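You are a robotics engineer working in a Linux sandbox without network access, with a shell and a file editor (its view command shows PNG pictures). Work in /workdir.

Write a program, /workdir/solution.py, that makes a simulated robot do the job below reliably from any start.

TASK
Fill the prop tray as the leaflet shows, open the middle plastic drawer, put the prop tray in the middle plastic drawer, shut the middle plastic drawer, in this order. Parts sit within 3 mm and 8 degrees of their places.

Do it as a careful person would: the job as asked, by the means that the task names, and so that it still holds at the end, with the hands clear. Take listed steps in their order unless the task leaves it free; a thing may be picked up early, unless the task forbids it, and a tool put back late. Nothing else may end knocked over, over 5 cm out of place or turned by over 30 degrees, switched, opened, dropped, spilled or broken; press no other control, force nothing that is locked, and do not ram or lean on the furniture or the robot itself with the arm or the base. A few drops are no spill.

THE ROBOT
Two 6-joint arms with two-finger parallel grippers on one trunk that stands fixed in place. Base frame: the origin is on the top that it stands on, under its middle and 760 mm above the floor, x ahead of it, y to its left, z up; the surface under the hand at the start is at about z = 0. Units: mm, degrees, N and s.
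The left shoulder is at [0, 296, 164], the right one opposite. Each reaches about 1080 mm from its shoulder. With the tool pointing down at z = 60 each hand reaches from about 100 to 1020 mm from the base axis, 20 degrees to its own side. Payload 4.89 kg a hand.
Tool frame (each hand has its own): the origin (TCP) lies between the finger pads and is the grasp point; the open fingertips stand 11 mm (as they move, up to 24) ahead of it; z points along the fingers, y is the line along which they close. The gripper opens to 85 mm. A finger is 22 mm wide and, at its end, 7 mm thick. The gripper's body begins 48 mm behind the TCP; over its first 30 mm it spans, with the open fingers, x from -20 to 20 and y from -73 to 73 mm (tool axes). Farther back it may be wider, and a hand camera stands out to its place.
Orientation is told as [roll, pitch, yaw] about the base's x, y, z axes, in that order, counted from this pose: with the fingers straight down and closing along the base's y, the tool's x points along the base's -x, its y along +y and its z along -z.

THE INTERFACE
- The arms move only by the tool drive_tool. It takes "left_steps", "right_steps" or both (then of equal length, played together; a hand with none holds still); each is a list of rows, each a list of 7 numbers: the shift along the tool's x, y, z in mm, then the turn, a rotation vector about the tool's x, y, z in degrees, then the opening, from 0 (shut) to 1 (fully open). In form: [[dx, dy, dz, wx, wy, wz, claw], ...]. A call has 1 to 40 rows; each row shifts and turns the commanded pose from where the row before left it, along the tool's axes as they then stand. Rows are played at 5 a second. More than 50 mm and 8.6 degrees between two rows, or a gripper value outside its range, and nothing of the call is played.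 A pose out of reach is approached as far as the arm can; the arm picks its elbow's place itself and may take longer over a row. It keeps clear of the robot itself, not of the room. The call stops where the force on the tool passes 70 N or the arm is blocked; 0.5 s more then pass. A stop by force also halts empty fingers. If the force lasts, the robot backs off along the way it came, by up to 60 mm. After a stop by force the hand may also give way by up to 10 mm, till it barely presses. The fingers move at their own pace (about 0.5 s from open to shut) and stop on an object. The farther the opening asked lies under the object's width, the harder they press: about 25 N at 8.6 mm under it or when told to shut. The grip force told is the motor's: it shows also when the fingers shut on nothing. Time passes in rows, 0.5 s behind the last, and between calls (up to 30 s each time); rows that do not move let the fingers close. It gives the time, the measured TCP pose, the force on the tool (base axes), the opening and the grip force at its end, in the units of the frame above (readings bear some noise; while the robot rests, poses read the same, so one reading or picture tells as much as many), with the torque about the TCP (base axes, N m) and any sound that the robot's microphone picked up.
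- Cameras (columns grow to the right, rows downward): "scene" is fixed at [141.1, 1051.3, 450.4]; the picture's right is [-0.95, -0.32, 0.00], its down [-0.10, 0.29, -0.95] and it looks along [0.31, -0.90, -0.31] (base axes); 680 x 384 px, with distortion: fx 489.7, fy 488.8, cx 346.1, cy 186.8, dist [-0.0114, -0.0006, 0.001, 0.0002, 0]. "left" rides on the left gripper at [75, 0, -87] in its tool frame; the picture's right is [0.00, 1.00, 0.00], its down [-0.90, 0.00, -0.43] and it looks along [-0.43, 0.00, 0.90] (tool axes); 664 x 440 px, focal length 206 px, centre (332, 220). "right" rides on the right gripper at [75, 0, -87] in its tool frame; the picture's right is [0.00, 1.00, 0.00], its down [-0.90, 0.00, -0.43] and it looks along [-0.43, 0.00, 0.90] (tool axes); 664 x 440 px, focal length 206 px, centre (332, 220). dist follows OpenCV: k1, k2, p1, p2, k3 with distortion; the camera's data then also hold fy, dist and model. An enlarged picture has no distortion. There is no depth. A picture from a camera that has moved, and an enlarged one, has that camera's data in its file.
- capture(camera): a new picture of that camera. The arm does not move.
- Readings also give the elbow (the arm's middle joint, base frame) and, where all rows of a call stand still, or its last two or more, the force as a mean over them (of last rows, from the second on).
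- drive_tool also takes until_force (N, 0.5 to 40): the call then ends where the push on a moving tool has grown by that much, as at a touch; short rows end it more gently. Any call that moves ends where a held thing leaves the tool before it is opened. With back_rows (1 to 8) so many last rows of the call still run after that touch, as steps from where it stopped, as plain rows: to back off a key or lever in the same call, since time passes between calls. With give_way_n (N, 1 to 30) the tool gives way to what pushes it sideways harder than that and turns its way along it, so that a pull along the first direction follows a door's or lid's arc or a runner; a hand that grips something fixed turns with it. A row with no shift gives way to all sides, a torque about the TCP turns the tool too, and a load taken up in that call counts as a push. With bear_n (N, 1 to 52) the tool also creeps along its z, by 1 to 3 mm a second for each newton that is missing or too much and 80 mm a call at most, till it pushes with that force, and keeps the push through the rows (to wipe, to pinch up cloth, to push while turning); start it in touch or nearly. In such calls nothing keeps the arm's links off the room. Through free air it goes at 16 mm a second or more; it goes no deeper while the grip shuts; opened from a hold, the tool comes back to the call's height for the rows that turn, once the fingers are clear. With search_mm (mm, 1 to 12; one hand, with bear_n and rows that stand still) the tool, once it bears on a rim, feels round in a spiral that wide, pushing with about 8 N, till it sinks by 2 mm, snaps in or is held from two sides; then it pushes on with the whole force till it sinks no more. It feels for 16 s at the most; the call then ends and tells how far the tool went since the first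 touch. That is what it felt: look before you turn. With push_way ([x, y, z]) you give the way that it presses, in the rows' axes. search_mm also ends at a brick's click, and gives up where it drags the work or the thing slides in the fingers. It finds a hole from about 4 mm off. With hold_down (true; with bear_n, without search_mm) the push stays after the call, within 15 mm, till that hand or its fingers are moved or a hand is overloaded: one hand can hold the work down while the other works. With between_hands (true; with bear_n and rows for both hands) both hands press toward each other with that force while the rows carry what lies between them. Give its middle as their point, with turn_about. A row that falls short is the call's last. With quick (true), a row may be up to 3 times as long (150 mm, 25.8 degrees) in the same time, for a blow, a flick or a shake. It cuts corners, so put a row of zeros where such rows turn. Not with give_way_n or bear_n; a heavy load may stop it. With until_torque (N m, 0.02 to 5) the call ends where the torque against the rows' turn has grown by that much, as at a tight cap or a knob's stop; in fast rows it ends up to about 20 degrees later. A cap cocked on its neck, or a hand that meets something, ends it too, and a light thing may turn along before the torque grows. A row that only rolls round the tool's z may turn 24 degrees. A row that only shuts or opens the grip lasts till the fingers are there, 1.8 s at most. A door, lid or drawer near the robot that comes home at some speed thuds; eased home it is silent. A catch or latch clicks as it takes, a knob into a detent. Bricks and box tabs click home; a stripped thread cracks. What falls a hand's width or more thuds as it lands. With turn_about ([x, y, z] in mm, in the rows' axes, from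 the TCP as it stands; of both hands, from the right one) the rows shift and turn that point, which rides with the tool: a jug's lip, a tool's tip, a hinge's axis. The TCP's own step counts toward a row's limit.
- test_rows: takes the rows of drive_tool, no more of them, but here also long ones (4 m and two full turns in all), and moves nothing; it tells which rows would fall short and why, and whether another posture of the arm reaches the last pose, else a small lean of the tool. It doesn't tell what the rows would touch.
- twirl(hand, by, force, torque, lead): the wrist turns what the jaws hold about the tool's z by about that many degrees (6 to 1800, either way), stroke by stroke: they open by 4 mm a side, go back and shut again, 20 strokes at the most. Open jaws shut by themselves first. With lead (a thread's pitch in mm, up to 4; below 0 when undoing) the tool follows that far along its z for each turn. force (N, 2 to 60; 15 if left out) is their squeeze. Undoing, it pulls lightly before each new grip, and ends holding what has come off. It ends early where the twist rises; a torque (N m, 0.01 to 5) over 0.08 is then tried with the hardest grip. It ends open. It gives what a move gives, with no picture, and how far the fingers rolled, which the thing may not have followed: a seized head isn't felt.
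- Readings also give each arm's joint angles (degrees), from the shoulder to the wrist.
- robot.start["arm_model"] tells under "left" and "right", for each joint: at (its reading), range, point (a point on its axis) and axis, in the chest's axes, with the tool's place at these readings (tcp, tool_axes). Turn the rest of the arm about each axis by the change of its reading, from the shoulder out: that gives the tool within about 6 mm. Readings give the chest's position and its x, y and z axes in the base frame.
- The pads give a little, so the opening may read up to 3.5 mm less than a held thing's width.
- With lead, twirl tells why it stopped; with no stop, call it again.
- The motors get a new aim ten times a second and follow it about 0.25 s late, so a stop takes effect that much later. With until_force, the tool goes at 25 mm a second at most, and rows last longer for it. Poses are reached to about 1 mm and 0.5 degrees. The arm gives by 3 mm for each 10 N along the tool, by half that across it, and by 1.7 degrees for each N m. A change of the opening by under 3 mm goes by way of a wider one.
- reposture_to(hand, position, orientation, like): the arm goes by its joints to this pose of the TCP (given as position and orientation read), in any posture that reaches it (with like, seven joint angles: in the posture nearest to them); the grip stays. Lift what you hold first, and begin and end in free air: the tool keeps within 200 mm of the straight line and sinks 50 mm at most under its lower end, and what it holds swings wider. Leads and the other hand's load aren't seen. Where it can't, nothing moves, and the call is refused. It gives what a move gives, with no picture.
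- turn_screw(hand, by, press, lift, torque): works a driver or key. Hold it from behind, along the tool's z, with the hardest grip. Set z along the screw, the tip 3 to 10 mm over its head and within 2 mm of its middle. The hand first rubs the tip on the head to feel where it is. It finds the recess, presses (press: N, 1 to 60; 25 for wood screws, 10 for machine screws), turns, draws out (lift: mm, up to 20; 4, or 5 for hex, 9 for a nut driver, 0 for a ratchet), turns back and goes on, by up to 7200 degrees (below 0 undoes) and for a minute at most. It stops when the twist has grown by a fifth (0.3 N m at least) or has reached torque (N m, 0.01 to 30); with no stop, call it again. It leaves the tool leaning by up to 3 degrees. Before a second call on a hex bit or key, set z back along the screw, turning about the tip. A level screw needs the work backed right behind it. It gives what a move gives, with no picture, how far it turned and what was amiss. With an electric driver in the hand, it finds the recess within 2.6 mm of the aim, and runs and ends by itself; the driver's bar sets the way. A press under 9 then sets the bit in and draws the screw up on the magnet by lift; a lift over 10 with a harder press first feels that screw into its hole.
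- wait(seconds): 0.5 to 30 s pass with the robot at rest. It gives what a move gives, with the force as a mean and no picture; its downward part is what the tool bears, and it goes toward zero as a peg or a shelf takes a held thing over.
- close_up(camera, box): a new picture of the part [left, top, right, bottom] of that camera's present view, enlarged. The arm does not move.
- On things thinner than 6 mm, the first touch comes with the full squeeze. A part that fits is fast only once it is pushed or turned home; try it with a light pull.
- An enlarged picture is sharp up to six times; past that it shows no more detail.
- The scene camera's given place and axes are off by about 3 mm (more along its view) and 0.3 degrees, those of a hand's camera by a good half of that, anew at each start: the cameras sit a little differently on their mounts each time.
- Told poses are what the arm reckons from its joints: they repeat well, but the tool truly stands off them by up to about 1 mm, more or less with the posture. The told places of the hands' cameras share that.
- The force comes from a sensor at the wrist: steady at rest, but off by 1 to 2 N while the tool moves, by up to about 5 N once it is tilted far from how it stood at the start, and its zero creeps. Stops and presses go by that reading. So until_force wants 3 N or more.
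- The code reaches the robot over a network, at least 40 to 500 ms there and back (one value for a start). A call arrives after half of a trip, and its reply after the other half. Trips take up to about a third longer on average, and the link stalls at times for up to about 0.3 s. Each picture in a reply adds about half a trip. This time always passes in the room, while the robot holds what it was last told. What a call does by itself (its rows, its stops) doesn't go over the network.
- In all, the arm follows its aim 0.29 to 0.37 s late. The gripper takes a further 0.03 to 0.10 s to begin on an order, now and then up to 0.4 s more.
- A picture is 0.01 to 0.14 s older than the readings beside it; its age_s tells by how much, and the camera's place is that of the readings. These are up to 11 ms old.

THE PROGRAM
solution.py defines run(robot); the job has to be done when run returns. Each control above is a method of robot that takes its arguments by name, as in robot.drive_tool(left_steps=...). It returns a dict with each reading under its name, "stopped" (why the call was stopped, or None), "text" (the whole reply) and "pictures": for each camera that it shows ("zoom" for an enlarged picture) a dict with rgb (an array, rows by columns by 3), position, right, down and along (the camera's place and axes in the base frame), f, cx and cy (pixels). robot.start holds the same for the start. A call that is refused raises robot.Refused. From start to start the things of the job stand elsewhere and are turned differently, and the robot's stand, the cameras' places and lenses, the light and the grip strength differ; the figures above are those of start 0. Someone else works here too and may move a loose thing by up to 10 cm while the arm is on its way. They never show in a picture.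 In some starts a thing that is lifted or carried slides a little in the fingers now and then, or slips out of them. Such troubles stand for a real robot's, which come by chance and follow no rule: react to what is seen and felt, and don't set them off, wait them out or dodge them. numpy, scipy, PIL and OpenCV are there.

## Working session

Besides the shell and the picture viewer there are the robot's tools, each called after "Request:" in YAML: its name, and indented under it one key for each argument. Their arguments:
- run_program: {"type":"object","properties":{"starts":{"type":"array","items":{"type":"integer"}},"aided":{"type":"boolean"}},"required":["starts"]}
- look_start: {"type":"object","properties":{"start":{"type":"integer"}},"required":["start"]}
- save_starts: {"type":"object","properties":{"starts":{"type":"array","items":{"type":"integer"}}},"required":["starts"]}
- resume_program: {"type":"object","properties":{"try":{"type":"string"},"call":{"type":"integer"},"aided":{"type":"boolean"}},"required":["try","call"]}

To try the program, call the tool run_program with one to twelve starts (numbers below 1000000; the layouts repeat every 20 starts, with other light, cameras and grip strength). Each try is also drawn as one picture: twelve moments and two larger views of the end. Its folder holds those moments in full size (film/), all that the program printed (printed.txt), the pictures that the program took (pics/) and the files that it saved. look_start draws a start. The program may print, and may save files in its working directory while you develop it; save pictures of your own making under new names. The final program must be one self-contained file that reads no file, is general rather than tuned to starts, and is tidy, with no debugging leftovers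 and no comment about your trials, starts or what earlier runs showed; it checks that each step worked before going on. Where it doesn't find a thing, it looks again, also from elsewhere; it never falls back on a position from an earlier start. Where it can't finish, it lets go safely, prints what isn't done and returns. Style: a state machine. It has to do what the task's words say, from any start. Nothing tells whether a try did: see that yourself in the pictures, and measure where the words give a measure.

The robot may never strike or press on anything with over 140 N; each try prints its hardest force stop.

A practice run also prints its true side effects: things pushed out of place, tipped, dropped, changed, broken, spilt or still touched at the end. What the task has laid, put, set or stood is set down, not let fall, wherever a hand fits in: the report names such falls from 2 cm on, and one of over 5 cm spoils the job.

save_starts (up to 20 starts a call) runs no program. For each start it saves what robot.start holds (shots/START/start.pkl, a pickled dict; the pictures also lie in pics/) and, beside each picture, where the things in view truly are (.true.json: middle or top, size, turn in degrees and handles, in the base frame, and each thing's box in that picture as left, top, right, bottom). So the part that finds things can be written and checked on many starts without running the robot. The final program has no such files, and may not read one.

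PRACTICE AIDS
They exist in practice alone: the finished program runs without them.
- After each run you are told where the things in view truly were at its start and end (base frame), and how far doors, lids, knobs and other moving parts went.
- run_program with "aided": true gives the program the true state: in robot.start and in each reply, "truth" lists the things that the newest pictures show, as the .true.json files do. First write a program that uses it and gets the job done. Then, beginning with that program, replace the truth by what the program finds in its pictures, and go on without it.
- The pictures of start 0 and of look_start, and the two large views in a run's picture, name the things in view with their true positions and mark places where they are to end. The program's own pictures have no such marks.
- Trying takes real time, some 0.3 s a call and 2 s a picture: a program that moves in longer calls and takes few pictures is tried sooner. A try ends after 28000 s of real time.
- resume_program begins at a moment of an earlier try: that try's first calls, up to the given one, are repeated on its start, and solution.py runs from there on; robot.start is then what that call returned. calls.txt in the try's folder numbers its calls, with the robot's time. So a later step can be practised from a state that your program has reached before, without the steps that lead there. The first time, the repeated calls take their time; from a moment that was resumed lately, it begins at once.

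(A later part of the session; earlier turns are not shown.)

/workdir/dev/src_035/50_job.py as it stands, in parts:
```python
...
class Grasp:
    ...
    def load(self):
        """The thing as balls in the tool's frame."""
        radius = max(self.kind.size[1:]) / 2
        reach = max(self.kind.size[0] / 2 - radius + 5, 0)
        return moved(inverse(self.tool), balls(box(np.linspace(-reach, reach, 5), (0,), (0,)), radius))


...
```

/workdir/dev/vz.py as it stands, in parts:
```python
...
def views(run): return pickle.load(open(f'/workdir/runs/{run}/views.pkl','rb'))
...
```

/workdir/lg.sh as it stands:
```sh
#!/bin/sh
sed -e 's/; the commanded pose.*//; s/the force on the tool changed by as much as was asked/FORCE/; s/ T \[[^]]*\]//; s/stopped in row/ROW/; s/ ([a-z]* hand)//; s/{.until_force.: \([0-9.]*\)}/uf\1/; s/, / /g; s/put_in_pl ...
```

View /workdir/v/a.png

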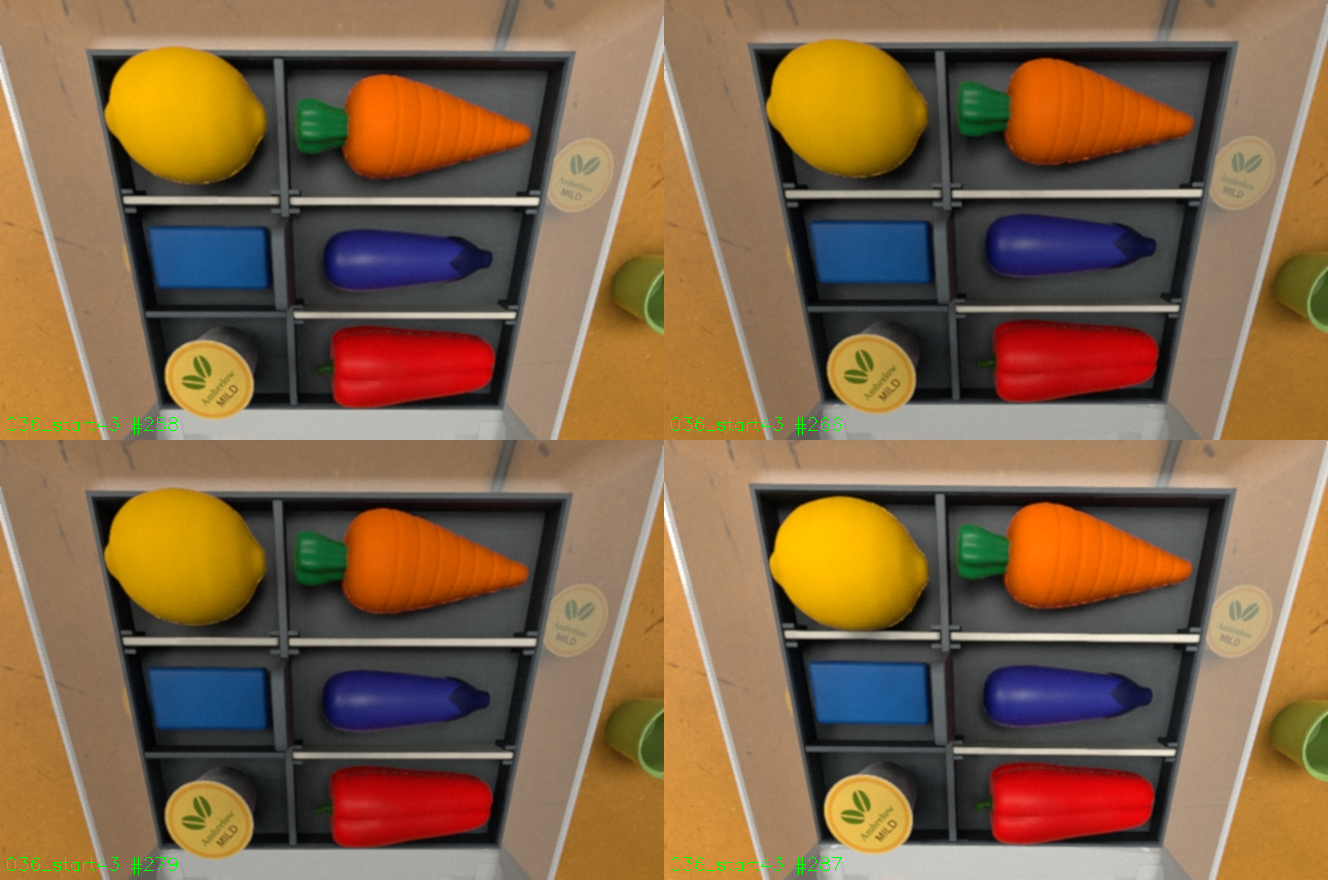

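```bash
cd /workdir && cat intray.py last.py; cat > roll.py <<'E'
import sys,pickle,numpy as np
P={'toy eggplant':(-41,0),'toy pepper':(-41,57.6),'toy carrot':(-41,-57.6),'flat wooden bar':(64,0),'coffee pod':(64,57.6),'toy lemon':(64,-57.6)}
for r in sys.argv[1:]:
    V=pickle.load(open(f'runs/{r}/views.pkl','rb'))
    ks=sorted(V); st=[k for k in ks if 'stow' in V[k]['who']]
    if not st: continue
    print(r)
    for k in ks:
        if k<st[0]: continue
        T=V[k]['truth'] or []
        tr=[t for t in T if t['name']=='prop tray']
        if not tr: continue
        c=np.array(tr[0]['centre']); a=np.radians(tr[0]['yaw']); R=np.array([[np.cos(a),np.sin(a)],[-np.sin(a),np.cos(a)]])
        o=[]
        for n in ('toy lemon','toy carrot','toy eggplant'):
            for t in T:
                if t['name']==n:
                    p=R@(np.array(t['centre'])-c)[:2]
                    if abs(p).max()<100: o.append(f"{n[4:7]} y{p[1]-P[n][1]:+.1f} t{t.get('tilt')}")
        print('  ',k,V[k]['who'][-24:].ljust(24),'tray tilt',tr[0].get('tilt'),*o,sep='  ')
E
python3 roll.py 036_start40 036_start41 036_start42 036_start43 036_start45 036_start46
```

```text
# intray.py RUN... : true poses of parts in the tray frame whenever they change
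exec(open('/workdir/dev/vz.py').read())
import sys
NAMES={'toy pepper':PEPPER,'toy eggplant':EGGPLANT,'toy carrot':CARROT,'toy lemon':LEMON,'flat wooden bar':BAR,'coffee pod':POD,'long divider':LONG,'short divider':SHORT}
def in_tray(T):
    tr=[t for t in T if t['name']=='prop tray']
    if not tr: return None,{}
    tray=flat(*tr[0]['centre'][:2],tr[0]['yaw'],tr[0]['centre'][2]-28); out={}
    for i,pl in enumerate(LEAFLET):
        for t in T:
            if NAMES.get(t['name']) is pl.kind:
                m=inverse(tray@pl.pose)@tpose(t)
                if length(m[:3,3])<25: out[i]=(*np.round(m[:3,3],1),round(wrap(yaw_of(m),pl.kind.period)),t['tilt'])
    return tray,out
if __name__=='__main__':
  for r in sys.argv[1:]:
    last={}; print(r)
    for n,p in views(r).items():
        tray,o=in_tray(p['truth'] or [])
        ch=[f"{LEAFLET[i].kind.name.split()[-1][:4]}({v[0]},{v[1]},{v[2]:.0f};{v[3]},t{v[4]})" for i,v in o.items() if last.get(i)!=v]
        last.update(o)
        if ch: print(' ',n,p['who'][:8],*ch)
# last.py RUN..: last two inspections (before and after the stow)
import sys,re
for r in sys.argv[1:]:
    L=open(f'/workdir/runs/{r}/log.txt').read().split('\n'); S={}
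    for l in L:
        m=re.match(r'   sits (.*?) \[(.*)\]',l)
        if m and 'divider' not in m[1]: S.setdefault(m[1].split()[-1][:4],[]).append([float(v) for v in m[2].split()])
    print(r,*[f"{k}({v[-2][0]:.1f},{v[-2][1]:.1f}>{v[-1][0]:.1f},{v[-1][1]:.1f};{v[-1][2]:.0f})" for k,v in sorted(S.items()) if len(v)>1])
036_start40
    271  stow/locate_drawer        tray tilt  0  lem y+0.8 t0  car y-1.3 t0  egg y-0.1 t0
    273  stow/locate_tray          tray tilt  0  lem y+0.8 t0  car y-1.3 t0  egg y-0.1 t0
    283  stow/carry_tray           tray tilt  0  lem y-0.4 t0  car y-0.5 t0  egg y-0.4 t0
    291  inspect/locate_tray       tray tilt  0  lem y+0.1 t0  car y-1.4 t0  egg y-1.3 t0
    302  _cabinet/look_down_front  tray tilt  0  lem y+0.1 t0  car y-1.4 t0  egg y-0.9 t0
    303  shut_drawer/handle_out    tray tilt  0  lem y+0.1 t0  car y-1.4 t0  egg y-0.9 t0
036_start41
    224  stow/locate_drawer        tray tilt  0  lem y-0.8 t0  car y-0.2 t0  egg y-1.2 t0
    226  stow/locate_tray          tray tilt  0  lem y-0.8 t0  car y-0.2 t0  egg y-1.2 t0
    236  stow/carry_tray           tray tilt  0  lem y-1.8 t0  car y-0.2 t0  egg y+0.0 t0
    244  inspect/locate_tray       tray tilt  0  lem y-1.0 t0  car y+0.4 t0  egg y+0.0 t0
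    255  _cabinet/look_down_front  tray tilt  0  lem y-1.8 t0  car y+0.4 t0  egg y+0.0 t0
    256  shut_drawer/handle_out    tray tilt  0  lem y-1.8 t0  car y+0.4 t0  egg y+0.0 t0
036_start42
    256  stow/locate_drawer        tray tilt  0  lem y-0.6 t0  car y+0.6 t0  egg y+0.1 t0
    258  stow/locate_tray          tray tilt  0  lem y-0.6 t0  car y+0.6 t0  egg y+0.1 t0
    268  stow/carry_tray           tray tilt  0  lem y-0.7 t0  car y+0.9 t0  egg y+0.0 t0
    276  inspect/locate_tray       tray tilt  0  lem y-1.5 t0  car y+0.9 t0  egg y+0.0 t0
    287  _cabinet/look_down_front  tray tilt  0  lem y-1.5 t0  car y+1.6 t0  egg y+0.0 t0
    288  shut_drawer/handle_out    tray tilt  0  lem y-1.5 t0  car y+1.6 t0  egg y+0.0 t0
036_start43
    238  stow/locate_drawer        tray tilt  0  lem y-0.7 t0  car y-0.9 t0  egg y-0.1 t0
    240  stow/locate_tray          tray tilt  0  lem y-0.7 t0  car y-0.9 t0  egg y-0.1 t0
    250  stow/carry_tray           tray tilt  0  lem y-3.6 t5  car y-1.0 t0  egg y-0.1 t0
    258  inspect/locate_tray       tray tilt  0  lem y-3.1 t5  car y-1.0 t0  egg y-0.1 t0
    266  inspect/locate_tray       tray tilt  0  lem y-3.6 t5  car y-3.8 t7  egg y-4.2 t15
    279  inspect/locate_tray       tray tilt  0  lem y-3.6 t5  car y-3.8 t7  egg y-0.6 t15
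    287  inspect/locate_tray       tray tilt  0  lem y+2.2 t8  car y-3.8 t7  egg y-0.6 t15
    305  _cabinet/look_down_front  tray tilt  0  lem y+1.9 t8  car y-4.1 t7  egg y-1.5 t15
    306  shut_drawer/handle_out    tray tilt  0  lem y+1.9 t8  car y-4.1 t7  egg y-1.5 t15
036_start45
    239  stow/locate_drawer        tray tilt  0  lem y-0.7 t0  car y+0.3 t0  egg y+0.7 t0
    241  stow/locate_tray          tray tilt  0  lem y-0.7 t0  car y+0.3 t0  egg y+0.7 t0
    251  stow/carry_tray           tray tilt  0  lem y-1.1 t0  car y-0.6 t0  egg y-0.1 t0
    259  inspect/locate_tray       tray tilt  0  lem y-1.1 t0  car y+0.8 t0  egg y+0.7 t0
    270  _cabinet/look_down_front  tray tilt  0  lem y-1.1 t0  car y-0.6 t0  egg y+0.7 t0
    271  shut_drawer/handle_out    tray tilt  0  lem y-1.1 t0  car y-0.6 t0  egg y+0.7 t0
036_start46
    227  stow/locate_drawer        tray tilt  0  lem y+0.1 t0  car y-0.1 t0  egg y+0.8 t0
    229  stow/locate_tray          tray tilt  0  lem y+0.1 t0  car y-0.1 t0  egg y+0.8 t0
    240  stow/carry_tray           tray tilt  1  lem y+2.0 t1  car y-0.1 t1  egg y+1.0 t1
    248  inspect/locate_tray       tray tilt  0  lem y+1.1 t0  car y-1.0 t0  egg y+0.1 t0
    259  _cabinet/look_down_front  tray tilt  0  lem y+2.0 t0  car y-0.1 t0  egg y+0.1 t0
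    260  shut_drawer/handle_out    tray tilt  0  lem y+2.0 t0  car y-0.1 t0  egg y+0.1 t0
```

```bash
cd /workdir && ./lg.sh 036_start44 170 | grep -v '^     off' | grep -A44 'state STOW' | tail -38; cat src/40_rig.py
```

```text
   tray [-0.76 -1.95  0.01  1.    0.77]
#270 482.2 stow r n8  [267.7 -28.0 94.6] [0.1 -0.3 138.8] F [0.0 0.3 0.4] gap 19.6 0.0 
#271 484.0 stow/come_down/feel_to r n6 uf5.0 [266.9 -28.5 69.8] [0.1 -0.3 138.8] F [-0.1 0.5 0.2] gap 19.6 0.0 
#272 485.5 stow/come_down/feel_to r n4 uf5.0 [267.1 -28.0 54.5] [0.0 -0.3 138.8] F [0.2 -0.2 -0.1] gap 19.6 0.0 
#273 486.7 stow/grip r n2  [266.9 -28.0 54.6] [0.2 0.1 138.8] F [-0.7 0.0 -0.5] gap 5.9 29.2 
#274 491.2 stow/carry_tray/glide r n24  [266.1 -26.2 136.5] [0.0 0.2 138.8] F [0.2 0.7 -0.1] gap 0.0 24.2 ROW 20: the held thing left the tool
   stowed [457.89 109.24  41.28]
#275 492.4 stow/carry_tray/let_go/grip r n2  [266.1 -26.2 136.6] [0.0 0.2 138.8] F [0.0 0.8 -0.1] gap 11.9 0.0 
#276 494.7 stow/carry_tray/let_go r n8  [265.7 -26.5 186.7] [-0.1 0.2 138.8] F [0.0 0.8 -0.1] gap 11.9 0.1 
STOW: ROW 20: the held thing left the tool
   state RECOVER
#277 495.7 recover/grip r n2  [265.7 -26.5 186.6] [0.0 0.2 138.8] F [0.0 1.1 -0.3] gap 16.1 0.2 
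#278 498.3 recover/glide r n8 uf15 [266.4 -26.2 226.7] [0.0 0.2 138.8] F [-0.5 0.6 -0.2] gap 16.1 0.1 
   state SURVEY
#279 503.1 survey/park/travel r n21  [399.5 -379.7 399.6] [0.0 0.0 -0.1] F [0.0 1.4 -0.2] gap 16.1 0.0 
#280 504.6 survey/bring/grip l n2  [380.4 430.2 399.5] [0.2 0.0 0.0] F [0.1 -0.6 -1.0] gap 85.0 0.0 
#281 507.0 survey/bring/travel l n9  [340.5 239.8 400.0] [0.2 -0.1 0.0] F [0.1 0.4 -1.3] gap 85.0 0.0 
#282 pic survey ('prop tray' [263.0 -26.0 28.0] 49.0 0) ('long divider' [257.0 -76.0 14.0] -132.0 0) ('long divider' [215.0 -37.0 14.0] -132.0 0) ('short divider' [327.0 
#283 509.6 survey/bring/travel l n9  [560.1 215.7 399.9] [0.2 0.0 0.0] F [0.2 -0.5 -0.8] gap 85.0 0.0 
#284 pic survey
#285 512.6 survey/bring/park/travel l n11  [379.7 429.6 400.3] [0.1 -0.1 0.0] F [0.7 -0.9 -0.8] gap 85.0 0.0 
#286 514.0 survey/bring/grip r n2  [399.5 -379.6 399.6] [0.0 0.0 -0.1] F [-0.4 0.7 0.0] gap 84.7 0.0 
#287 516.1 survey/bring/travel r n7  [340.4 -240.1 399.7] [-0.1 -0.1 -0.1] F [0.0 0.0 -0.5] gap 84.7 0.1 
#288 pic survey
#289 518.7 survey/bring/travel r n9  [559.8 -215.2 400.6] [-0.1 -0.1 -0.1] F [0.0 0.3 -0.1] gap 84.7 0.1 
#290 pic survey
   state INSPECT
#291 523.2 inspect/go_over_tray/bring/travel r n14  [308.4 -26.1 160.2] [-0.1 -0.2 -0.1] F [0.5 0.5 -0.2] gap 84.7 0.0 
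#292 pic inspect/locate_tray
   tray [ 0.37 -0.93  0.17  0.98  0.64]
   sits long divider [-0.08 -0.28 -0.43  0.98]
   sits long divider [ 0.03  0.02 -0.16  1.  ]
   sits short divider [ 0.01 -0.49 -0.82  0.22]
   sits eggplant [-6.34  1.8   1.67  0.98]
   sits pepper [-4.99  0.41  1.07  1.  ]
   sits carrot [-3.56 -3.19 -2.52  0.99]
   sits wooden bar [5.43 1.6  0.64 0.6 ]
   sits coffee pod [ 4.18 -0.51 -0.    0.37]
# ---------------------------------------------------------------- driving the robot

class Rig:
    """The robot, with its latest readings."""

    def __init__(self, robot):
        self.robot, self.reading = robot, robot.start
        self.arms = {hand: Arm(robot.start["arm_model"][hand], robot.start["chest position"]) for hand in HANDS}
        self.mount = dict.fromkeys(HANDS, Fit(MOUNT, 0.4, 0.0))
        self.aim = {hand: self.pose(hand) for hand in HANDS}  # the commanded pose, as far as it can be reckoned
        self.doubt = dict.fromkeys(HANDS, 1.0)                # the variance of its position
        self.opening = dict.fromkeys(HANDS, FULL_GAP)

    def pose(self, hand):
        pose = shift(*self.reading[hand + "_position"])
        pose[:3, :3] = Rotation.from_euler("xyz", self.reading[hand + "_orientation"], degrees=True).as_matrix()
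        return pose @ DOWN

    def gap(self, hand):
        return float(np.clip(self.reading[hand + "_finger_gap"], 0, FULL_GAP))

    def holds(self, hand):
        return self.gap(hand) > self.opening[hand] + 1.5

    def follow(self, hand, poses, **options):
        """Play a path.  Returns why it was stopped, or None."""
        rows, at = [], self.aim[hand]
        for pose in poses:  # the robot rounds each row, so the next one makes up for that
            step = inverse(at) @ pose
            way, twist = np.round(step[:3, 3], 1), np.round(rotation_of(step), 2)
            rows.append([*way.tolist(), *twist.tolist(), self.opening[hand] / FULL_GAP])
            at = at @ shift(*way) @ turn(*twist)
        for first in range(0, len(rows), 40):
            self.reading = self.robot.drive_tool(**{hand + "_steps": rows[first:first + 40]}, **options)
            if self.reading["stopped"]:
                break
        self._reckon(hand, self.pose(hand) if "bear_n" in options else poses[-1])
        return self.reading["stopped"]

    def _reckon(self, hand, goal):
        """The joints stick and slip round the commanded pose: making up for all of that would only double it."""
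        pose = self.pose(hand)
        print("     off", np.round([*(pose - goal)[:3, 3], *rotation_of(pose @ inverse(goal))], 1))
        if self.reading["stopped"] or apart(pose, goal) > 6:
            self.aim[hand], self.doubt[hand] = pose, 0.05
            return
        doubt = self.doubt[hand] + 0.005 + (0.002 * apart(self.aim[hand], goal)) ** 2
        share = doubt / (doubt + 0.12)
        self.aim[hand], self.doubt[hand] = blend(goal, pose, 0.15), doubt * (1 - share)
        self.aim[hand][:3, 3] = blend(goal, pose, share)[:3, 3]

    def move(self, hand, goal, step=15.0, **options):
        return self.follow(hand, straight(self.aim[hand], goal, step, min(step, 7.0)), **options)

    def glide(self, hand, poses, step=10.0, **options):
        """Play a path slowly, easing to a halt at its corners and wherever a call has to end."""
        path = [self.aim[hand]] + poses
        legs = [np.hstack([(b - a)[:3, 3], 4 * rotation_of(b @ inverse(a))]) / step for a, b in zip(path, poses)]
        marks = np.cumsum([0] + [length(leg) for leg in legs])
        corners = (mark for mark, a, b in zip(marks[1:], legs, legs[1:]) if unit(a) @ unit(b) < 0.8)
        halts = [0, *(mark for mark in corners if 0.5 < mark < marks[-1] - 0.5), marks[-1]]
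        for begin, end in zip(halts, halts[1:]):
            cuts = np.linspace(begin, end, int((end - begin) / 36) + 2)
            for a, b in zip(cuts, cuts[1:]):
                places = np.interp(a + (b - a) * shares(b - a, 3), marks, np.arange(len(path)) * (1 - 1e-9))
                if self.follow(hand, [blend(path[int(at)], path[int(at) + 1], at % 1) for at in places], **options):
                    return self.reading["stopped"]
        return None

    def rest(self, hand, rows=2, **options):
        self.follow(hand, [self.aim[hand]] * rows, **options)

    def grip(self, hand, gap):
        self.opening[hand] = float(np.clip(gap, 0, FULL_GAP))
        self.rest(hand)

    def reposture(self, hand, goal, flipped):
        """Go to a pose by the joints, with the wrist flipped or not."""
        orientation = Rotation.from_matrix((goal @ DOWN)[:3, :3]).as_euler("xyz", degrees=True)
        self.reading = self.robot.reposture_to(hand=hand, position=goal[:3, 3].tolist(), orientation=orientation.tolist(),
                                               like=[0, 0, 0, 90, *((-20, -40) if flipped else (90, 50)), 0])
        self.aim[hand], self.arms[hand].flipped = self.pose(hand), self.reading[hand + "_joint angles"][5] < 0

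    def look(self, hand, points=None):
        """A view from a hand's camera, enlarged to the given points if there are any."""
        if self.opening[hand] == FULL_GAP and self.mount[hand].support < 0.7:
            self._calibrate(hand)
        if points is not None:
            local = apply(inverse(self.pose(hand) @ MOUNT), points)
            pixels = np.clip(LENS_CENTRE + LENS_F * local[:, :2] / np.maximum(local[:, 2:], 1), 0, 2 * LENS_CENTRE)
            share = max(((np.ptp(pixels, axis=0) / 2 + 6) / LENS_CENTRE).max(), 1 / 5)
            if share < 0.9:
                half = LENS_CENTRE * share
                middle = np.clip((pixels.min(axis=0) + pixels.max(axis=0)) / 2, half, 2 * LENS_CENTRE - half)
                part = [int(round(v)) for v in (*(middle - half), *(middle + half))]
                return self._view(hand, self.robot.close_up(camera=hand, box=part)["pictures"]["zoom"])
        return self._view(hand, self.robot.capture(camera=hand)["pictures"][hand])

    def _calibrate(self, hand):
        """Learn where the camera sits, unless the open fingers were made out better before another background."""
        fit = fit_mount(self.robot.close_up(camera=hand, box=FINGER_BOX)["pictures"]["zoom"])
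        print("   mount", hand, np.round([*(fit.pose - MOUNT)[:3, 3], fit.support], 2))
        best = max(fit, self.mount[hand], key=lambda fit: fit.support)
        self.mount[hand] = Fit(best.pose, best.support + 0.02, best.seen)

    def _view(self, hand, picture):
        return View(picture, self.mount[hand].pose, self.gap(hand))
```

```bash
cd /workdir && ./lg.sh 036_start44 150 | grep -v '^     off' | sed -n '/^#292/,$p' | grep -E 'state|sits (short|coffee|lemon)|^[A-Z]|grasp|sight|pic' | cut -c1-100 | uniq | head -90; ./lg.sh 036_start44 1500 | grep -E '^#(282) '
```

```text
#292 pic inspect/locate_tray
   sits short divider [ 0.01 -0.49 -0.82  0.22]
   sits coffee pod [ 4.18 -0.51 -0.    0.37]
   sits lemon [ -0.59  -3.03 -28.35   1.  ]
   state ADJUST
ADJUST: eggplant [-6.3  1.8  1.7]
   state INSPECT
#305 pic inspect/locate_tray ('toy eggplant' [236.0 -56.0 20.0] 49.0 8)
   sits short divider [ 0.01 -3.55  0.89  0.33]
   sits lemon [ -0.62  -2.82 -28.27   1.  ]
   state ADJUST
ADJUST: pepper [-5.1  0.2  0.9]
   state INSPECT
#319 pic inspect/locate_tray ('toy pepper' [193.0 -18.0 26.0] 48.0 0)
   sits short divider [-0.   -2.12 -0.26  0.25]
   sits lemon [ -0.67  -2.85 -28.49   1.  ]
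   state ADJUST
ADJUST: carrot [-3.5 -3.  -2.5]
   state INSPECT
#332 pic inspect/locate_tray ('toy carrot' [280.0 -96.0 24.0] 50.0 7)
   sits short divider [ 0.01 -3.46  0.82  0.36]
   sits lemon [ -0.61  -2.81 -28.36   1.  ]
   state ADJUST
ADJUST: wooden bar [5.3 1.7 0.8]
   state INSPECT
#342 pic inspect/locate_tray ('short divider' [327.0 6.0 16.0] -101.0 71) ('flat wooden bar' [305.0 
   sits short divider [ 0.01 -2.63  0.41  0.28]
   sits lemon [ -0.71  -3.13 -28.     1.  ]
   state SEARCH
#344 pic search
#346 pic search
#348 pic search
   state SURVEY
#351 pic survey
#353 pic survey
#355 pic survey
#357 pic survey
#360 pic survey
#362 pic survey
#364 pic survey
#366 pic survey
   state INSPECT
#368 pic inspect/locate_tray
   sits short divider [ 0.04 -1.7   0.69  0.27]
   sits lemon [ -0.87  -3.23 -28.15   1.  ]
   state PICK
PICK: no coffee pod is in sight and in reach
   state RECOVER
   state SEARCH
#372 pic search
#374 pic search
#377 pic search
   state SURVEY
#380 pic survey
#382 pic survey
#384 pic survey
#386 pic survey
#389 pic survey
#391 pic survey
#393 pic survey
#395 pic survey
   state INSPECT
#397 pic inspect/locate_tray
   sits short divider [ 0.01 -2.65  0.71  0.29]
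   sits lemon [ -0.67  -3.07 -27.96   1.  ]
   state PICK
   grasp coffee pod right 27 True 65 [695. -92.  22.] [ 0. -0. 22.]
#398 714.0 pick/bring/travel r n21  [695.0 -92.7 99.3] [0.0 -0.1 -69.7] F [0.1 0.7 -0.1] gap 85.0 0.
#399 pic pick/sight
   sight [-7.09 15.87 -0.    0.15]
PICK: the coffee pod is not where it was
   state RECOVER
   state SEARCH
#403 pic search
#405 pic search
#407 pic search
   state SURVEY
#410 pic survey
#412 pic survey
#414 pic survey
#416 pic survey
#419 pic survey
#421 pic survey
#423 pic survey
#425 pic survey
   state INSPECT
#427 pic inspect/locate_tray
   sits short divider [-0.01 -1.33 -0.08  0.32]
   sits lemon [ -0.86  -3.19 -28.28   1.  ]
   state PICK
#282 pic survey ('prop tray' [263.0 -26.0 28.0] 49.0 0) ('long divider' [257.0 -76.0 14.0] -132.0 0) ('long divider' [215.0 -37.0 14.0] -132.0 0) ('short divider' [327.0 6.0 16.0] -101.0 72) ('toy carrot' [279.0 -100.0 24.0] 47.0 7) ('toy eggplant' [230.0 -60.0 20.0] 50.0 8) ('toy pepper' [189.0 -22.0 26.0] 49.0 0) ('flat wooden bar' [308.0 27.0 12.0] 50.0 0) ('toy lemon' [350.0 -19.0 29.0] -161.0 16) ('coffee pod' [269.0 73.0 31.0] -74.0 58)
```

```bash
cd /workdir && python3 - <<'E'
import pickle
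V=pickle.load(open('runs/036_start44/views.pkl','rb'))
print([k for k in V if 'inspect' in V[k]['who'] and k>280])
E
grep -h "left the tool" runs/*/log.txt | grep '^#' | sed -e 's/; the commanded.*//; s/ T \[[^]]*\]//' | cut -c1-230
```

```text
[292, 305, 319, 332, 342, 368, 397, 427, 455, 485, 513, 543, 571, 601]
#40 70.7 _run_module_as_main/_run_code/pick r n4  [458.2, 31.0, 110.1] [-0.1, 0.2, 88.2] F [-0.4, 0.3, -0.1] gap 0.0 20.0 stopped in row 4 (right hand): the held thing left the tool
#66 112.2 put_in_place r n15  [303.5, 81.7, 105.7] [-0.2, 0.3, 148.8] F [0.2, -0.8, 0.3] gap 0.0 20.1 stopped in row 13 (right hand): the held thing left the tool
#66 118.2 put_in_place r n11  [328.1, -22.3, 104.9] [-0.2, 0.1, 100.4] F [1.0, 0.9, 0.9] gap 0.0 32.0 stopped in row 10 (right hand): the held thing left the tool
#137 246.8 recover r n3  [250.8, -290.0, 59.5] [-0.2, -0.1, 98.1] F [0.0, 0.2, -0.6] gap 2.8 0.0 stopped in row 3 (right hand): the held thing left the tool
#233 416.4 set_aside/travel r n4  [385.4, 209.6, 109.3] [0.3, 0.0, 104.2] F [0.3, 0.7, -0.2] gap 0.0 33.1 stopped in row 1 (right hand): the held thing left the tool
#24 47.5 pick r n4  [521.6, 1.0, 70.5] [0.0, 0.2, 88.2] F [-0.1, 0.1, 0.4] gap 0.0 35.4 stopped in row 3 (right hand): the held thing left the tool
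#75 134.8 put_in_place r n14  [394.4, -13.8, 138.4] [-0.1, -0.4, 42.5] F [-0.6, 0.0, 0.2] gap 0.0 32.5 stopped in row 10 (right hand): the held thing left the tool
#49 95.1 put_in_place r n9  [344.4, 38.0, 147.4] [-0.2, 0.0, 60.1] F [0.6, 0.1, 0.3] gap 0.0 20.9 stopped in row 8 (right hand): the held thing left the tool
#177 306.0 withdraw/park/travel l n29  [378.6, 430.7, 397.1] [-0.2, -0.1, -0.2] F [-0.2, 0.0, -0.1] gap 0.0 20.8 stopped in row 29 (left hand): the held thing left the tool
#173 354.1 put_in_place r n17  [456.6, -89.7, 136.7] [0.0, 0.4, 132.4] F [-0.5, 0.0, 0.4] gap 0.0 28.7 stopped in row 11 (right hand): the held thing left the tool
#172 287.2 put_in_place r n20  [605.6, -2.8, 126.0] [-0.1, 0.3, 147.9] F [-0.6, 0.6, 0.2] gap 0.0 23.2 stopped in row 7 (right hand): the held thing left the tool
#274 491.2 stow/carry_tray/glide r n24  [266.1, -26.2, 136.5] [0.0, 0.2, 138.8] F [0.2, 0.7, -0.1] gap 0.0 24.2 stopped in row 20 (right hand): the held thing left the tool
```

```bash
cd /workdir && python3 sv.py 2 036_start44:292,342; cat src/25_find.py; cat src/10_shapes.py
```

```text
# ---------------------------------------------------------------- finding things

def mesh(xs, ys):
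    return box(xs, ys, (0,)).reshape(len(xs), len(ys), 3)


CELL = 5.0
GRID = mesh(np.arange(40, 1100, CELL), np.arange(-900, 900, CELL))  # the table top


def chart(views, paint, z, grid):
    """A map from above: where the point at height z shows the paint in every view that sees it."""
    shown, seen = np.ones(grid.shape[:2], np.float32), np.zeros(grid.shape[:2], bool)
    for view in views:
        pixels = view.project(grid + z * UP)
        visible = view.sample(view.open, pixels) > 0.99
        shown = np.where(visible, np.minimum(shown, view.sample(view.paint(paint), pixels)), shown)
        seen |= visible
    return np.where(seen, shown, np.float32(0.5))


def frame(xs, ys, z, count=5):
    """Points round a level rectangle."""
    return np.vstack([box(np.linspace(*xs, count), ys, (z,)), box(xs, np.linspace(*ys, count)[1:-1], (z,))])


def scan(views, paint, inside, outside, yaws, grid=GRID, least=0.3):
    """Poses that put the inside points on the paint and the outside points off it, the likeliest first."""
    probes = [(point, 1 / len(inside)) for point in inside] + [(point, -1 / len(outside)) for point in outside]
    rim, cell, (rows, columns) = 90, length(grid[1, 0] - grid[0, 0]), grid.shape[:2]
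    charts = {z: np.pad(chart(views, paint, z, grid), rim) for z in {point[2] for point, _ in probes}}
    found = []
    for yaw in yaws:
        score, spin = np.zeros((rows, columns), np.float32), turn(z=yaw)
        for point, weight in probes:
            i, j = np.round(apply(spin, point)[:2] / cell).astype(int) + rim
            score += weight * charts[point[2]][i:i + rows, j:j + columns]
        best = np.unravel_index(score.argmax(), score.shape)
        found.append((score[best], flat(*grid[best][:2], yaw)))
    return [pose for score, pose in sorted(found, key=lambda item: -item[0]) if score > least]


def best_fit(views, hulls, paint, starts, least, **options):
    """The pose that fits best from any of the starts, or None if its support is under `least`."""
    fits = [fit_outline(views, hulls, paint, start, **options) for start in starts]
    fits = [fit for fit in fits if fit.support >= least and fit.seen > 0.12]
    return max(fits, key=lambda fit: fit.support).pose if fits else None


def find_cabinet(views):
    inside = box((35, 120), (-122, -60, 0, 60, 122), (40, 160, 270))
    outside = np.vstack([box((-5,), np.linspace(-120, 120, 7), (30,)), box((20,), (-150, 150), (30, 160, 270)),
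                         box((70, 120), (-155, 155), (30, 270))])
    starts = scan(views, "white", inside, outside, range(-110, 111, 5))[:3]
    return best_fit(views, CABINET_BODY, "white", starts, 0.35, reach=25)


def find_leaflet(views):
    inside = np.vstack([box((z * 153 / 259,), np.linspace(-200, 200, 7), (z,)) for z in (10, 110, 245)])
    outside = np.vstack([box((z * 153 / 259,), (-235, 235), (z,)) for z in (10, 110, 245)]
                        + [box((-20,), np.linspace(-200, 200, 5), (10, 110))])
    starts = scan(views, "white", inside, outside, range(-90, 91, 5))[:3]
    return best_fit(views, LEAFLET_SHEET, "white", starts, 0.3, reach=25, within=3)


def find_rack(views):
    inside = box(np.linspace(-56, 56, 5), np.linspace(-56, 56, 6), (12,))
    starts = scan(views, "wood", inside, frame((-82, 82), (-78, 78), 12), range(0, 180, 6))[:4]
    return best_fit(views, RACK_BODY, "wood", starts, 0.4, reach=12)


def spine_contrast(views, tray):
    """How plainly the tray's off-centre spine shows where this pose has it."""
    strip = apply(tray, box(np.arange(13, 34), (-75, -65, -55, -45, 45, 55, 65, 75), (22,))).reshape(21, 8, 3)
    total = 0.0
    for view in views:
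        pixels = view.project(strip)
        if view.sample(view.open, pixels).min() > 0.99:
            total += np.median(view.sample(view.shades["blueness"], pixels), axis=1).std()
    return total


def fit_tray(views, start, hidden=(), slack=ON_TABLE):
    """Fit the tray's rim; the foot of its wall is lost in shadow."""
    return fit_outline(views, TRAY_BODY, "coolness", start, slack, 12, hidden, above=TRAY_RIM - 1)


def find_tray(views, known=None):
    """The tray on the table.  Its outline is the same after a half turn: the spine or the known pose decides."""
    starts = scan(views, "thing", frame((-98, 98), (-80, 80), 15, 7), frame((-122, 122), (-104, 104), 15),
                  range(0, 180, 6))[:3]
    tray = best_fit(views, TRAY_BODY, "slate", starts, 0.5, reach=15)
    if tray is None:
        return None
    both = (tray, tray @ turn(z=180))
    if known is None:
        whole = [view for view in views if view.sample(view.open, view.project(apply(tray, TRAY_BODY[0]))).min() > 0.99]
        return max(both, key=lambda pose: spine_contrast(whole or views, pose))
    return max(both, key=lambda pose: pose[:3, 0] @ known[:3, 0])


def top_face(kind):
    return (kind.points[kind.points[:, 2] > 0],)


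def fit_part(views, kind, start, slack=ON_TABLE, reach=8.0, hidden=()):
    """Fit a divider's bright top face, or a toy's outline; its shadowed foot counts only if little else shows."""
    if kind in STRIPS:
        return fit_outline(views, top_face(kind), "blueness", start, slack, reach, hidden, 0.6)
    if kind is POD:
        fits = [fit_outline(views, kind.hulls, paint, start, (*slack[:5], 0), reach, hidden, 1.2)
                for paint in ("lid", "blueness")]
        return max(fits, key=lambda fit: fit.support)
    fit = fit_outline(views, kind.hulls, kind.paint, start, slack, reach, hidden, 1.2, 4 - kind.size[2] / 2)
    return fit if fit.seen > 0.1 else fit_outline(views, kind.hulls, kind.paint, start, slack, reach, hidden, 2)


def overlap(view, kind, pose, patch, hidden):
    """How well a pose explains a patch of paint, from 0 to 1; the blurred edge does not count."""
    cover = view.cover(kind.hulls, pose) & view.open & ~hidden
    core, halo = ndimage.binary_erosion(cover, iterations=2), ndimage.binary_dilation(cover)
    return (core & patch).sum() / max(core.sum(), 1) * (halo & patch).sum() / patch.sum()


def find_toys(views, kind, screens):
    """The poses of the toys of a kind that lie on the table; `screens` are hulls that hide or mimic them."""
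    found, height = [], kind.size[2] / 2
    for view in views:
        hidden = view.cover(screens, grow=1)
        paint = ndimage.binary_fill_holes(ndimage.binary_closing(view.paint(kind.paint))) & view.open & ~hidden
        _, labels, stats, _ = cv2.connectedComponentsWithStats(paint.astype(np.uint8))
        for label in np.flatnonzero(stats[1:, cv2.CC_STAT_AREA] >= 20) + 1:
            patch = labels == label
            spots = view.lift(np.argwhere(patch)[:, ::-1], height + kind.points[:, 2].mean())[:, :2]
            middle, area = spots.mean(axis=0), cv2.contourArea(cv2.convexHull(spots.astype(np.float32)))
            if not 0.25 < area / (kind.size[0] * kind.size[1]) < 2.5 or length(middle) > 1100:
                continue
            axis = np.linalg.eigh(np.cov(spots.T))[1][:, 1]
            for extra in {360: (0, 180), 180: (0, 60, 120), 1: (0,)}[kind.period]:
                start = flat(*middle, np.degrees(np.arctan2(axis[1], axis[0])) + extra, height)
                fit = fit_part([view], kind, start, reach=14, hidden=screens)
                merit = fit.support * overlap(view, kind, fit.pose, patch, hidden)
                if merit > 0.5:
                    steepness = (view.pose[2, 3] - height) / apart(view.pose, fit.pose)
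                    found.append((merit * steepness * min(fit.seen, 0.5), fit.pose))
    poses = []
    for _, pose in sorted(found, key=lambda item: -item[0]):
        if all(apart(pose, other) > 35 for other in poses):
            poses.append(pose)
    return poses


def fit_divider(views, kind, start, slack=(3, 3, 0, 0, 0, 2), reach=4.0, hidden=()):
    """Fit a divider that stands on edge, beginning at the brightest line near the start."""
    lines = apply(start, box(np.linspace(-0.4, 0.4, 15) * kind.size[0], np.arange(-24, 25) * reach / 12, (10,)))
    profile = sum(np.median(view.sample(view.shades["blueness"], view.project(lines.reshape(15, -1, 3))), axis=0) for view in views)
    ridge = -ndimage.gaussian_filter1d(profile, 15 / reach, order=2)[12:-12]
    return fit_part(views, kind, start @ shift(y=(ridge.argmax() - 12) * reach / 12), slack, reach, hidden)


def find_dividers(view, rack):
    """The kinds and poses of the dividers that stand in the rack."""
    found = []
    for y in (-45, 0, 45):
        for kind in (LONG, SHORT):
            fit = fit_divider([view], kind, rack @ shift(0, y, 22), reach=6)
            if fit.support > 0.8 and fit.seen > 0.7:
                found.append((kind, fit.pose))
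                break
    return found


def find_stray(views, kind, spot, screens):
    """A part near a spot, on whatever it has come to rest and however it lies.  Returns its form and pose, or None."""
    grid, found = mesh(*(np.arange(at - 170, at + 170, 1.5) for at in spot[:2])), []
    for view in views:
        view.open &= ~view.cover(screens, grow=1)
    for form, floor in itertools.product({kind, TOPPLED.get(kind, kind)}, (0, TRAY_FLOOR, RACK_TOP, TRAY_RIM, 32)):
        face = top_face(form)[0] if form in STRIPS else form.points
        middle, (x, y, _) = floor + form.size[2] / 2, np.array(form.size) / 2
        z = middle + face[:, 2].mean()
        inside = box(np.linspace(3 - x, x - 3, 12), {-y // 2 + 1, 0, y // 2}, (z,))
        outside = frame((-x - 4, x + 4), (-y - 4, y + 4), z, 6)
        poses = scan(views, form.paint, inside, outside, range(0, min(form.period, 180), 2), grid, 0.1)
        starts = poses[:2]
        for pose in poses:
            if all(abs(wrap(askew(pose, start), 180)) > 25 for start in starts):
                starts.append(pose)
        for pose, extra in itertools.product(starts, range(0, form.period, 180)):
            level = fit_part(views, form, pose @ flat(0, 0, extra, middle), reach=min(2 * y, 10))
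            free = fit_part(views, form, level.pose, (30, 30, 10, 15 * (form in STRIPS), 10, 30), min(2 * y, 8))
            found += [(fit.support * min(1, fit.seen + 0.5) + bonus, form, fit.pose)
                      for fit, bonus in ((level, 0.06), (free, 0))]
    merit, form, pose = max(found, key=lambda item: item[0], default=(0, None, None))
    print("   stray", [(round(m, 2), f.size[2], *np.round(p[:3, 3], 1)) for m, f, p in sorted(found, key=lambda item: -item[0])[:1]])
    return (form, shift(z=max(0, form.size[2] / 2 - pose[2, 3])) @ pose) if merit > 0.6 else None


# ---------------------------------------------------------------- the things of the job

def box(xs, ys, zs):
    return np.array(list(itertools.product(xs, ys, zs)), float).reshape(-1, 3)


def block(long, wide, high):
    return box((-long / 2, long / 2), (-wide / 2, wide / 2), (-high / 2, high / 2))


def lathe(*profile):
    """Points on a body turned about its x axis, from (x, radius) pairs."""
    angles = np.linspace(0, 2 * np.pi, 36, endpoint=False)
    return np.array([(x, r * np.cos(a), r * np.sin(a)) for x, r in profile for a in angles])


def lying(pitch, *hulls):
    """A tapered body as it lies: its axis rises toward the thick end."""
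    return tuple(apply(shift(20) @ turn(y=-pitch) @ shift(-20), hull) for hull in hulls)


def upright(*profile):
    """Points on a body turned about its z axis, from (z, radius) pairs."""
    return lathe(*profile)[:, [1, 2, 0]]


@dataclass(frozen=True, eq=False)
class Kind:
    """A kind of thing.  Its frame sits in its middle, with x along it and z up."""
    name: str
    size: tuple
    paint: str           # the colour class that shows it (see View.paint)
    hulls: tuple         # convex pieces that make up its outline
    period: float = 360  # it looks the same after a turn by this much about z
    grip_x: float = 0.0  # where along it the fingers take it
    grip_z: float = 0.0  # how high over its middle the fingertips end
    width: float = 0.0   # its width there
    settle: float = 0.0  # how far it settles along x when it is let go, since its thin end droops in the fingers

    @property
    def points(self):
        return np.vstack(self.hulls)

    @property
    def body(self):
        """Its points and the ground under them."""
        return np.vstack([self.points, self.points * (1, 1, 0) - self.size[2] / 2 * UP])


LONG = Kind("long divider", (123, 3, 20), "white", (block(123, 3, 20),), 180, 0, -4, 3)
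SHORT = Kind("short divider", (77, 3, 20), "white", (block(77, 3, 20),), 180, 0, -4, 3)
PEPPER = Kind("pepper", (102, 45, 45), "red", lying(
    4.8, lathe((-50.5, 4), (-49.7, 9), (-48.3, 11.8), (-46.3, 13.7), (-41, 15.8), (-33, 17.2), (-17, 18.9),
               (-2, 20.3), (14, 22.5), (21.5, 23.1), (29, 22.8), (37, 21), (39.5, 18.8), (41.5, 14))),
    360, 6, -3.5, 42.6)
EGGPLANT = Kind("eggplant", (91, 32, 31), "violet", lying(
    4.1, lathe((-38, 5), (-35, 7.5), (-28, 10.2), (-14, 12.2), (0, 13.7), (21, 15.5), (28, 15.4), (35, 14.4),
               (38.2, 13.8), (40.7, 12.1), (42.7, 9.8), (44.2, 5.8), (45.2, 1)),
    lathe((-45.3, 2.5), (-44, 3.8), (-38, 5))),
    360, 16, -2.5, 31.3, -1.8)
CARROT = Kind("carrot", (114, 40, 40), "carrot", lying(
    12.7, lathe((-59.3, 0.6), (-58.3, 2.2), (-56.8, 3.2), (-54.8, 4.1), (-28, 11), (-9, 15.6), (0, 17.7),
                (9, 19.2), (19, 20), (24, 19.1), (28, 17.8), (32, 14), (34, 10)),
    lathe((34, 6), (40, 7), (50, 10.2), (54, 9.5), (57, 5))),
    360, 16, -3, 40, -1.8)
LEMON = Kind("lemon", (70, 51, 51), "yellow", (
    lathe((-31, 7.8), (-28.5, 12), (-25.5, 15.8), (-20.5, 19.8), (-15.5, 22.5), (-10, 24.1), (-5, 25),
          (0, 25.3), (5, 25), (10, 24.1), (15.5, 22.5), (20.5, 19.8), (25.5, 15.6), (28.5, 11.7), (31, 7.8)),
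    lathe((-35, 1), (-34.3, 3.8), (-33, 5.8), (-31, 7.8), (31, 7.8), (33, 5.8), (34.3, 3.8), (35, 1))),
    180, 0, -5, 51)
BAR = Kind("wooden bar", (62, 32, 15), "blue", (
    np.vstack([block(61.8, 31.8, 10), block(60.3, 30.3, 13.4), block(57, 27, 15)]),), 180, 0, 2.5, 32)
POD = Kind("coffee pod", (46, 46, 44), "lid", (upright((22, 22.6)),), 1, 0, 0, 45)
DIVIDERS = (LONG, SHORT)
TOPPLED = {kind: Kind(kind.name, (kind.size[0], 20, 3), "white", (block(kind.size[0], 20, 3),), 180, 0, -1, 20)
           for kind in DIVIDERS}  # dividers that lie on their side
STRIPS = (*DIVIDERS, *TOPPLED.values())

TRAY_FLOOR, TRAY_RIM, RACK_TOP = 4.0, 22.0, 12.0
TRAY_BODY = (box((-106, 106), (-88, 88), (0, TRAY_RIM)),)  # its frame lies in its underside
TAB_BODY = box((19, 27), (-26, 26), (TRAY_RIM, 56))        # the tray is carried by it
TRAY_WALLS = (*(box((x - 1.5, x + 1.5), (-88, 88), (0, TRAY_RIM)) for x in (-104.5, 23, 104.5)),
              *(box((x, 106), (y - 1.5, y + 1.5), (0, TRAY_RIM)) for x, y in ((-106, -86.5), (23, 28.8), (-106, 86.5))))
RACK_BODY = (box((-69, 69), (-63.5, 63.5), (0, RACK_TOP)),)
LEAFLET_SHEET = (np.vstack([box((0,), (-212, 212), (0,)), box((153,), (-212, 212), (259,))]),)
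LEAFLET_STAND = np.vstack([*LEAFLET_SHEET, box((190,), (-212, 212), (0,))])
CABINET_SHELL = np.array([  # its frame lies on the table under the handles, and x is the way that drawers shut
    (min(x + back, 329), side * max(y - inset, 0), z)
    for x, y in ((16.1, 0), (17.5, 62), (21.8, 124.5), (25.5, 133.2), (34, 137), (317, 137), (329, 124.5))
    for z, back, inset in ((28.6, -1.7, 3.2), (281.8, 0, 0), (287.7, 3.2, 3.2)) for side in (-1, 1)])
LOW_HANDLE, HANDLE, TOP_HANDLE = (np.array([
    (21 - (26 - inset) * np.cos(a), (54 - inset) * np.sin(a), top - drop)
    for a in np.radians(range(-90, 91, 10)) for inset, drop in ((0, 10), (3, 0))]) for top in (105, 186, 267))
CABINET_BODY = (CABINET_SHELL, LOW_HANDLE, HANDLE, TOP_HANDLE)
DRAWER_RIM = np.array([(x, side * y, 184) for x, y in ((17.9, 108.4), (21.3, 116.3), (29.2, 119.7), (260, 119.7))
                       for side in (-1, 1)])

FULL_GAP = 85.0


def tip_reach(gap):
    """How far the fingertips stand ahead of the TCP: they swing forward as they close."""
    return np.sqrt(57.5 ** 2 - (gap / 2 - 5.5) ** 2) - 33


def finger_pads(gap):
    """The two pads in the tool's frame: plates with rounded tips."""
    tip, corner = tip_reach(gap), 4.7
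    edge = [(10.9, tip - 37.5)] + [(10.9 - corner * (1 - np.cos(a)), tip - corner * (1 - np.sin(a)))
                                   for a in np.radians([0, 22.5, 45, 67.5, 90])]
    pad = np.array([(way * x, y, z) for x, z in edge for way in (-1, 1) for y in (gap / 2, gap / 2 + 6.5)])
    return pad, pad * (1, -1, 1)
```

View /workdir/v/a.png

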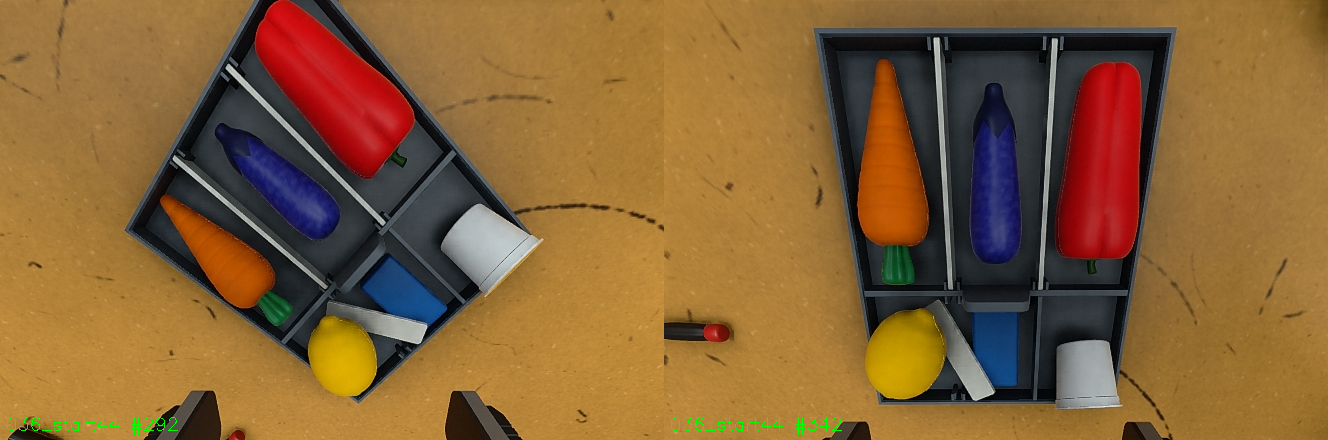

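```bash
cd /workdir
cat > dev/e17.py <<'E'
def experiment(job):
    r = job.rig.robot.capture(camera="right")
    print([(t['name'][4:], t.get('tilt')) for t in r['truth'] if 'toy' in t['name'] or 'tray' in t['name']])
E
./build.sh dev dev/e17.py; cat dev/e14.py; cat dev/e15.py; cat src/45_scene.py
```

```text
1943 solution.py
def experiment(job):
    """resumed with the tray full, drawer shut"""
    job.place=LEAFLET[8]; job.scene.filled={p:np.eye(4) for p in LEAFLET}; job.run()
def experiment(job):
    """resumed with six parts in"""
    job.place=LEAFLET[6]; job.scene.filled={p:np.eye(4) for p in LEAFLET[:6]}
    orig=job.inspect
    def insp():
        s=orig()
        return State.END if len(job.scene.filled)>6 else s
    job.inspect=insp; globals()['PATIENCE']=16
    job.run()
# ---------------------------------------------------------------- what is known of the table

@dataclass(frozen=True, eq=False)
class Place:
    """Where the leaflet has a part, in the tray's frame."""
    kind: Kind
    x: float
    y: float

    @property
    def pose(self):
        return shift(self.x, self.y, TRAY_FLOOR + self.kind.size[2] / 2)


LEAFLET = (Place(LONG, -41, 28.8), Place(LONG, -41, -28.8),
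           Place(SHORT, 64, -28.8),
           Place(EGGPLANT, -41, 0), Place(PEPPER, -41, 57.6), Place(CARROT, -41, -57.6),
           Place(BAR, 64, 0), Place(POD, 64, 57.6), Place(LEMON, 64, -57.6))


class Scene:
    """Where the things have been seen, and the room that they leave."""

    def __init__(self):
        self.views = []   # of the whole table
        self.cabinet = self.leaflet = self.rack = self.tray = None
        self.drawer_out = 0.0
        self.stock = {}   # kind: poses of the loose parts
        self.spares = []  # poses of the doubles that are left alone
        self.filled = {}  # place: how the part lies in it

    def furniture(self):
        """The tall obstacles, by name."""
        solids = {name: Solid(points) for name, points in CAMERA_POSTS.items()}
        if self.leaflet is not None:
            solids["leaflet"] = Solid(LEAFLET_STAND, self.leaflet)
        if self.cabinet is not None:
            drawer = self.cabinet @ shift(-self.drawer_out)
            solids.update(cabinet=Solid(CABINET_SHELL, self.cabinet), handle=Solid(HANDLE, drawer),
                          low_handle=Solid(LOW_HANDLE, self.cabinet), top_handle=Solid(TOP_HANDLE, self.cabinet))
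            if self.drawer_out > 5:
                solids["drawer"] = Solid(np.vstack([DRAWER_RIM, DRAWER_RIM - 66 * UP]), drawer)
        return solids

    def settled_parts(self):
        """Hulls of the parts in the tray and in the rack."""
        parts = [(place.kind, self.tray @ place.pose) for place in self.filled]
        parts += [(kind, pose) for kind in DIVIDERS for pose in self.stock.get(kind, [])]
        return [apply(pose, kind.body) for kind, pose in parts]

    def fittings(self):
        """The low obstacles whose shape is known: the tray and the rack, with what is in them."""
        return [Solid(*RACK_BODY, self.rack @ shift(z=-2)), *(Solid(hull) for hull in self.settled_parts()),
                *(Solid(wall, self.tray) for wall in (*TRAY_WALLS, TAB_BODY))]

    def screens(self):
        """Hulls of what hides or mimics the parts: the cabinet, the leaflet and the blocks under the cabinet."""
        blocks = [apply(self.cabinet, box((-8, 60), (side * 78, side * 160), (0, 30))) for side in (-1, 1)]
        return [apply(self.cabinet, CABINET_SHELL), apply(self.leaflet, LEAFLET_STAND), *blocks]

    def under_cabinet(self, points):
        x, y, _ = apply(inverse(self.cabinet), points).T
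        return bool(np.any((x > 22) & (np.abs(y) < 90)))

    def crowding(self, points, taken):
        """How many of these points may meet unknown things; `taken` is the hull of the part that is wanted."""
        free = points[:, 2] > CLUTTER_TOP
        free |= (np.abs(apply(inverse(self.rack), points)[:, :2]) < (84, 78)).all(axis=1)
        free |= (np.abs(apply(inverse(self.tray), points)[:, :2]) < (124, 106)).all(axis=1)
        known = [(taken, -np.inf), (apply(self.rack, box((-72, 72), (-66, 66), (0, 33))), 35),
                 (apply(self.tray, box((-109, 109), (-91, 91), (0, 40))), 57)]
        for view in self.views:
            pixels = view.project(points)
            free |= view.sample(view.paint("table") & view.open, pixels) > 0.5
            for hull, top in known:
                polygon = cv2.convexHull(view.project(hull).astype(np.float32))
                free |= (points[:, 2] > top) & [cv2.pointPolygonTest(polygon, tuple(at), False) > 0 for at in pixels]
        return int(np.sum(~free))

    def free_spots(self, radius, near):
        """Points with bare table all round them, the nearest first."""
        bare = np.max([view.sample(view.paint("table") & view.open, view.project(GRID)) for view in self.views], axis=0)
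        bare[(np.abs(apply(inverse(self.tray), GRID)[..., :2]) < (110, 92)).all(axis=2)] = 0
        space = ndimage.distance_transform_edt(bare > 0.5) * CELL
        return sorted(GRID[::3, ::3][space[::3, ::3] > radius], key=lambda spot: length(spot - near))
```

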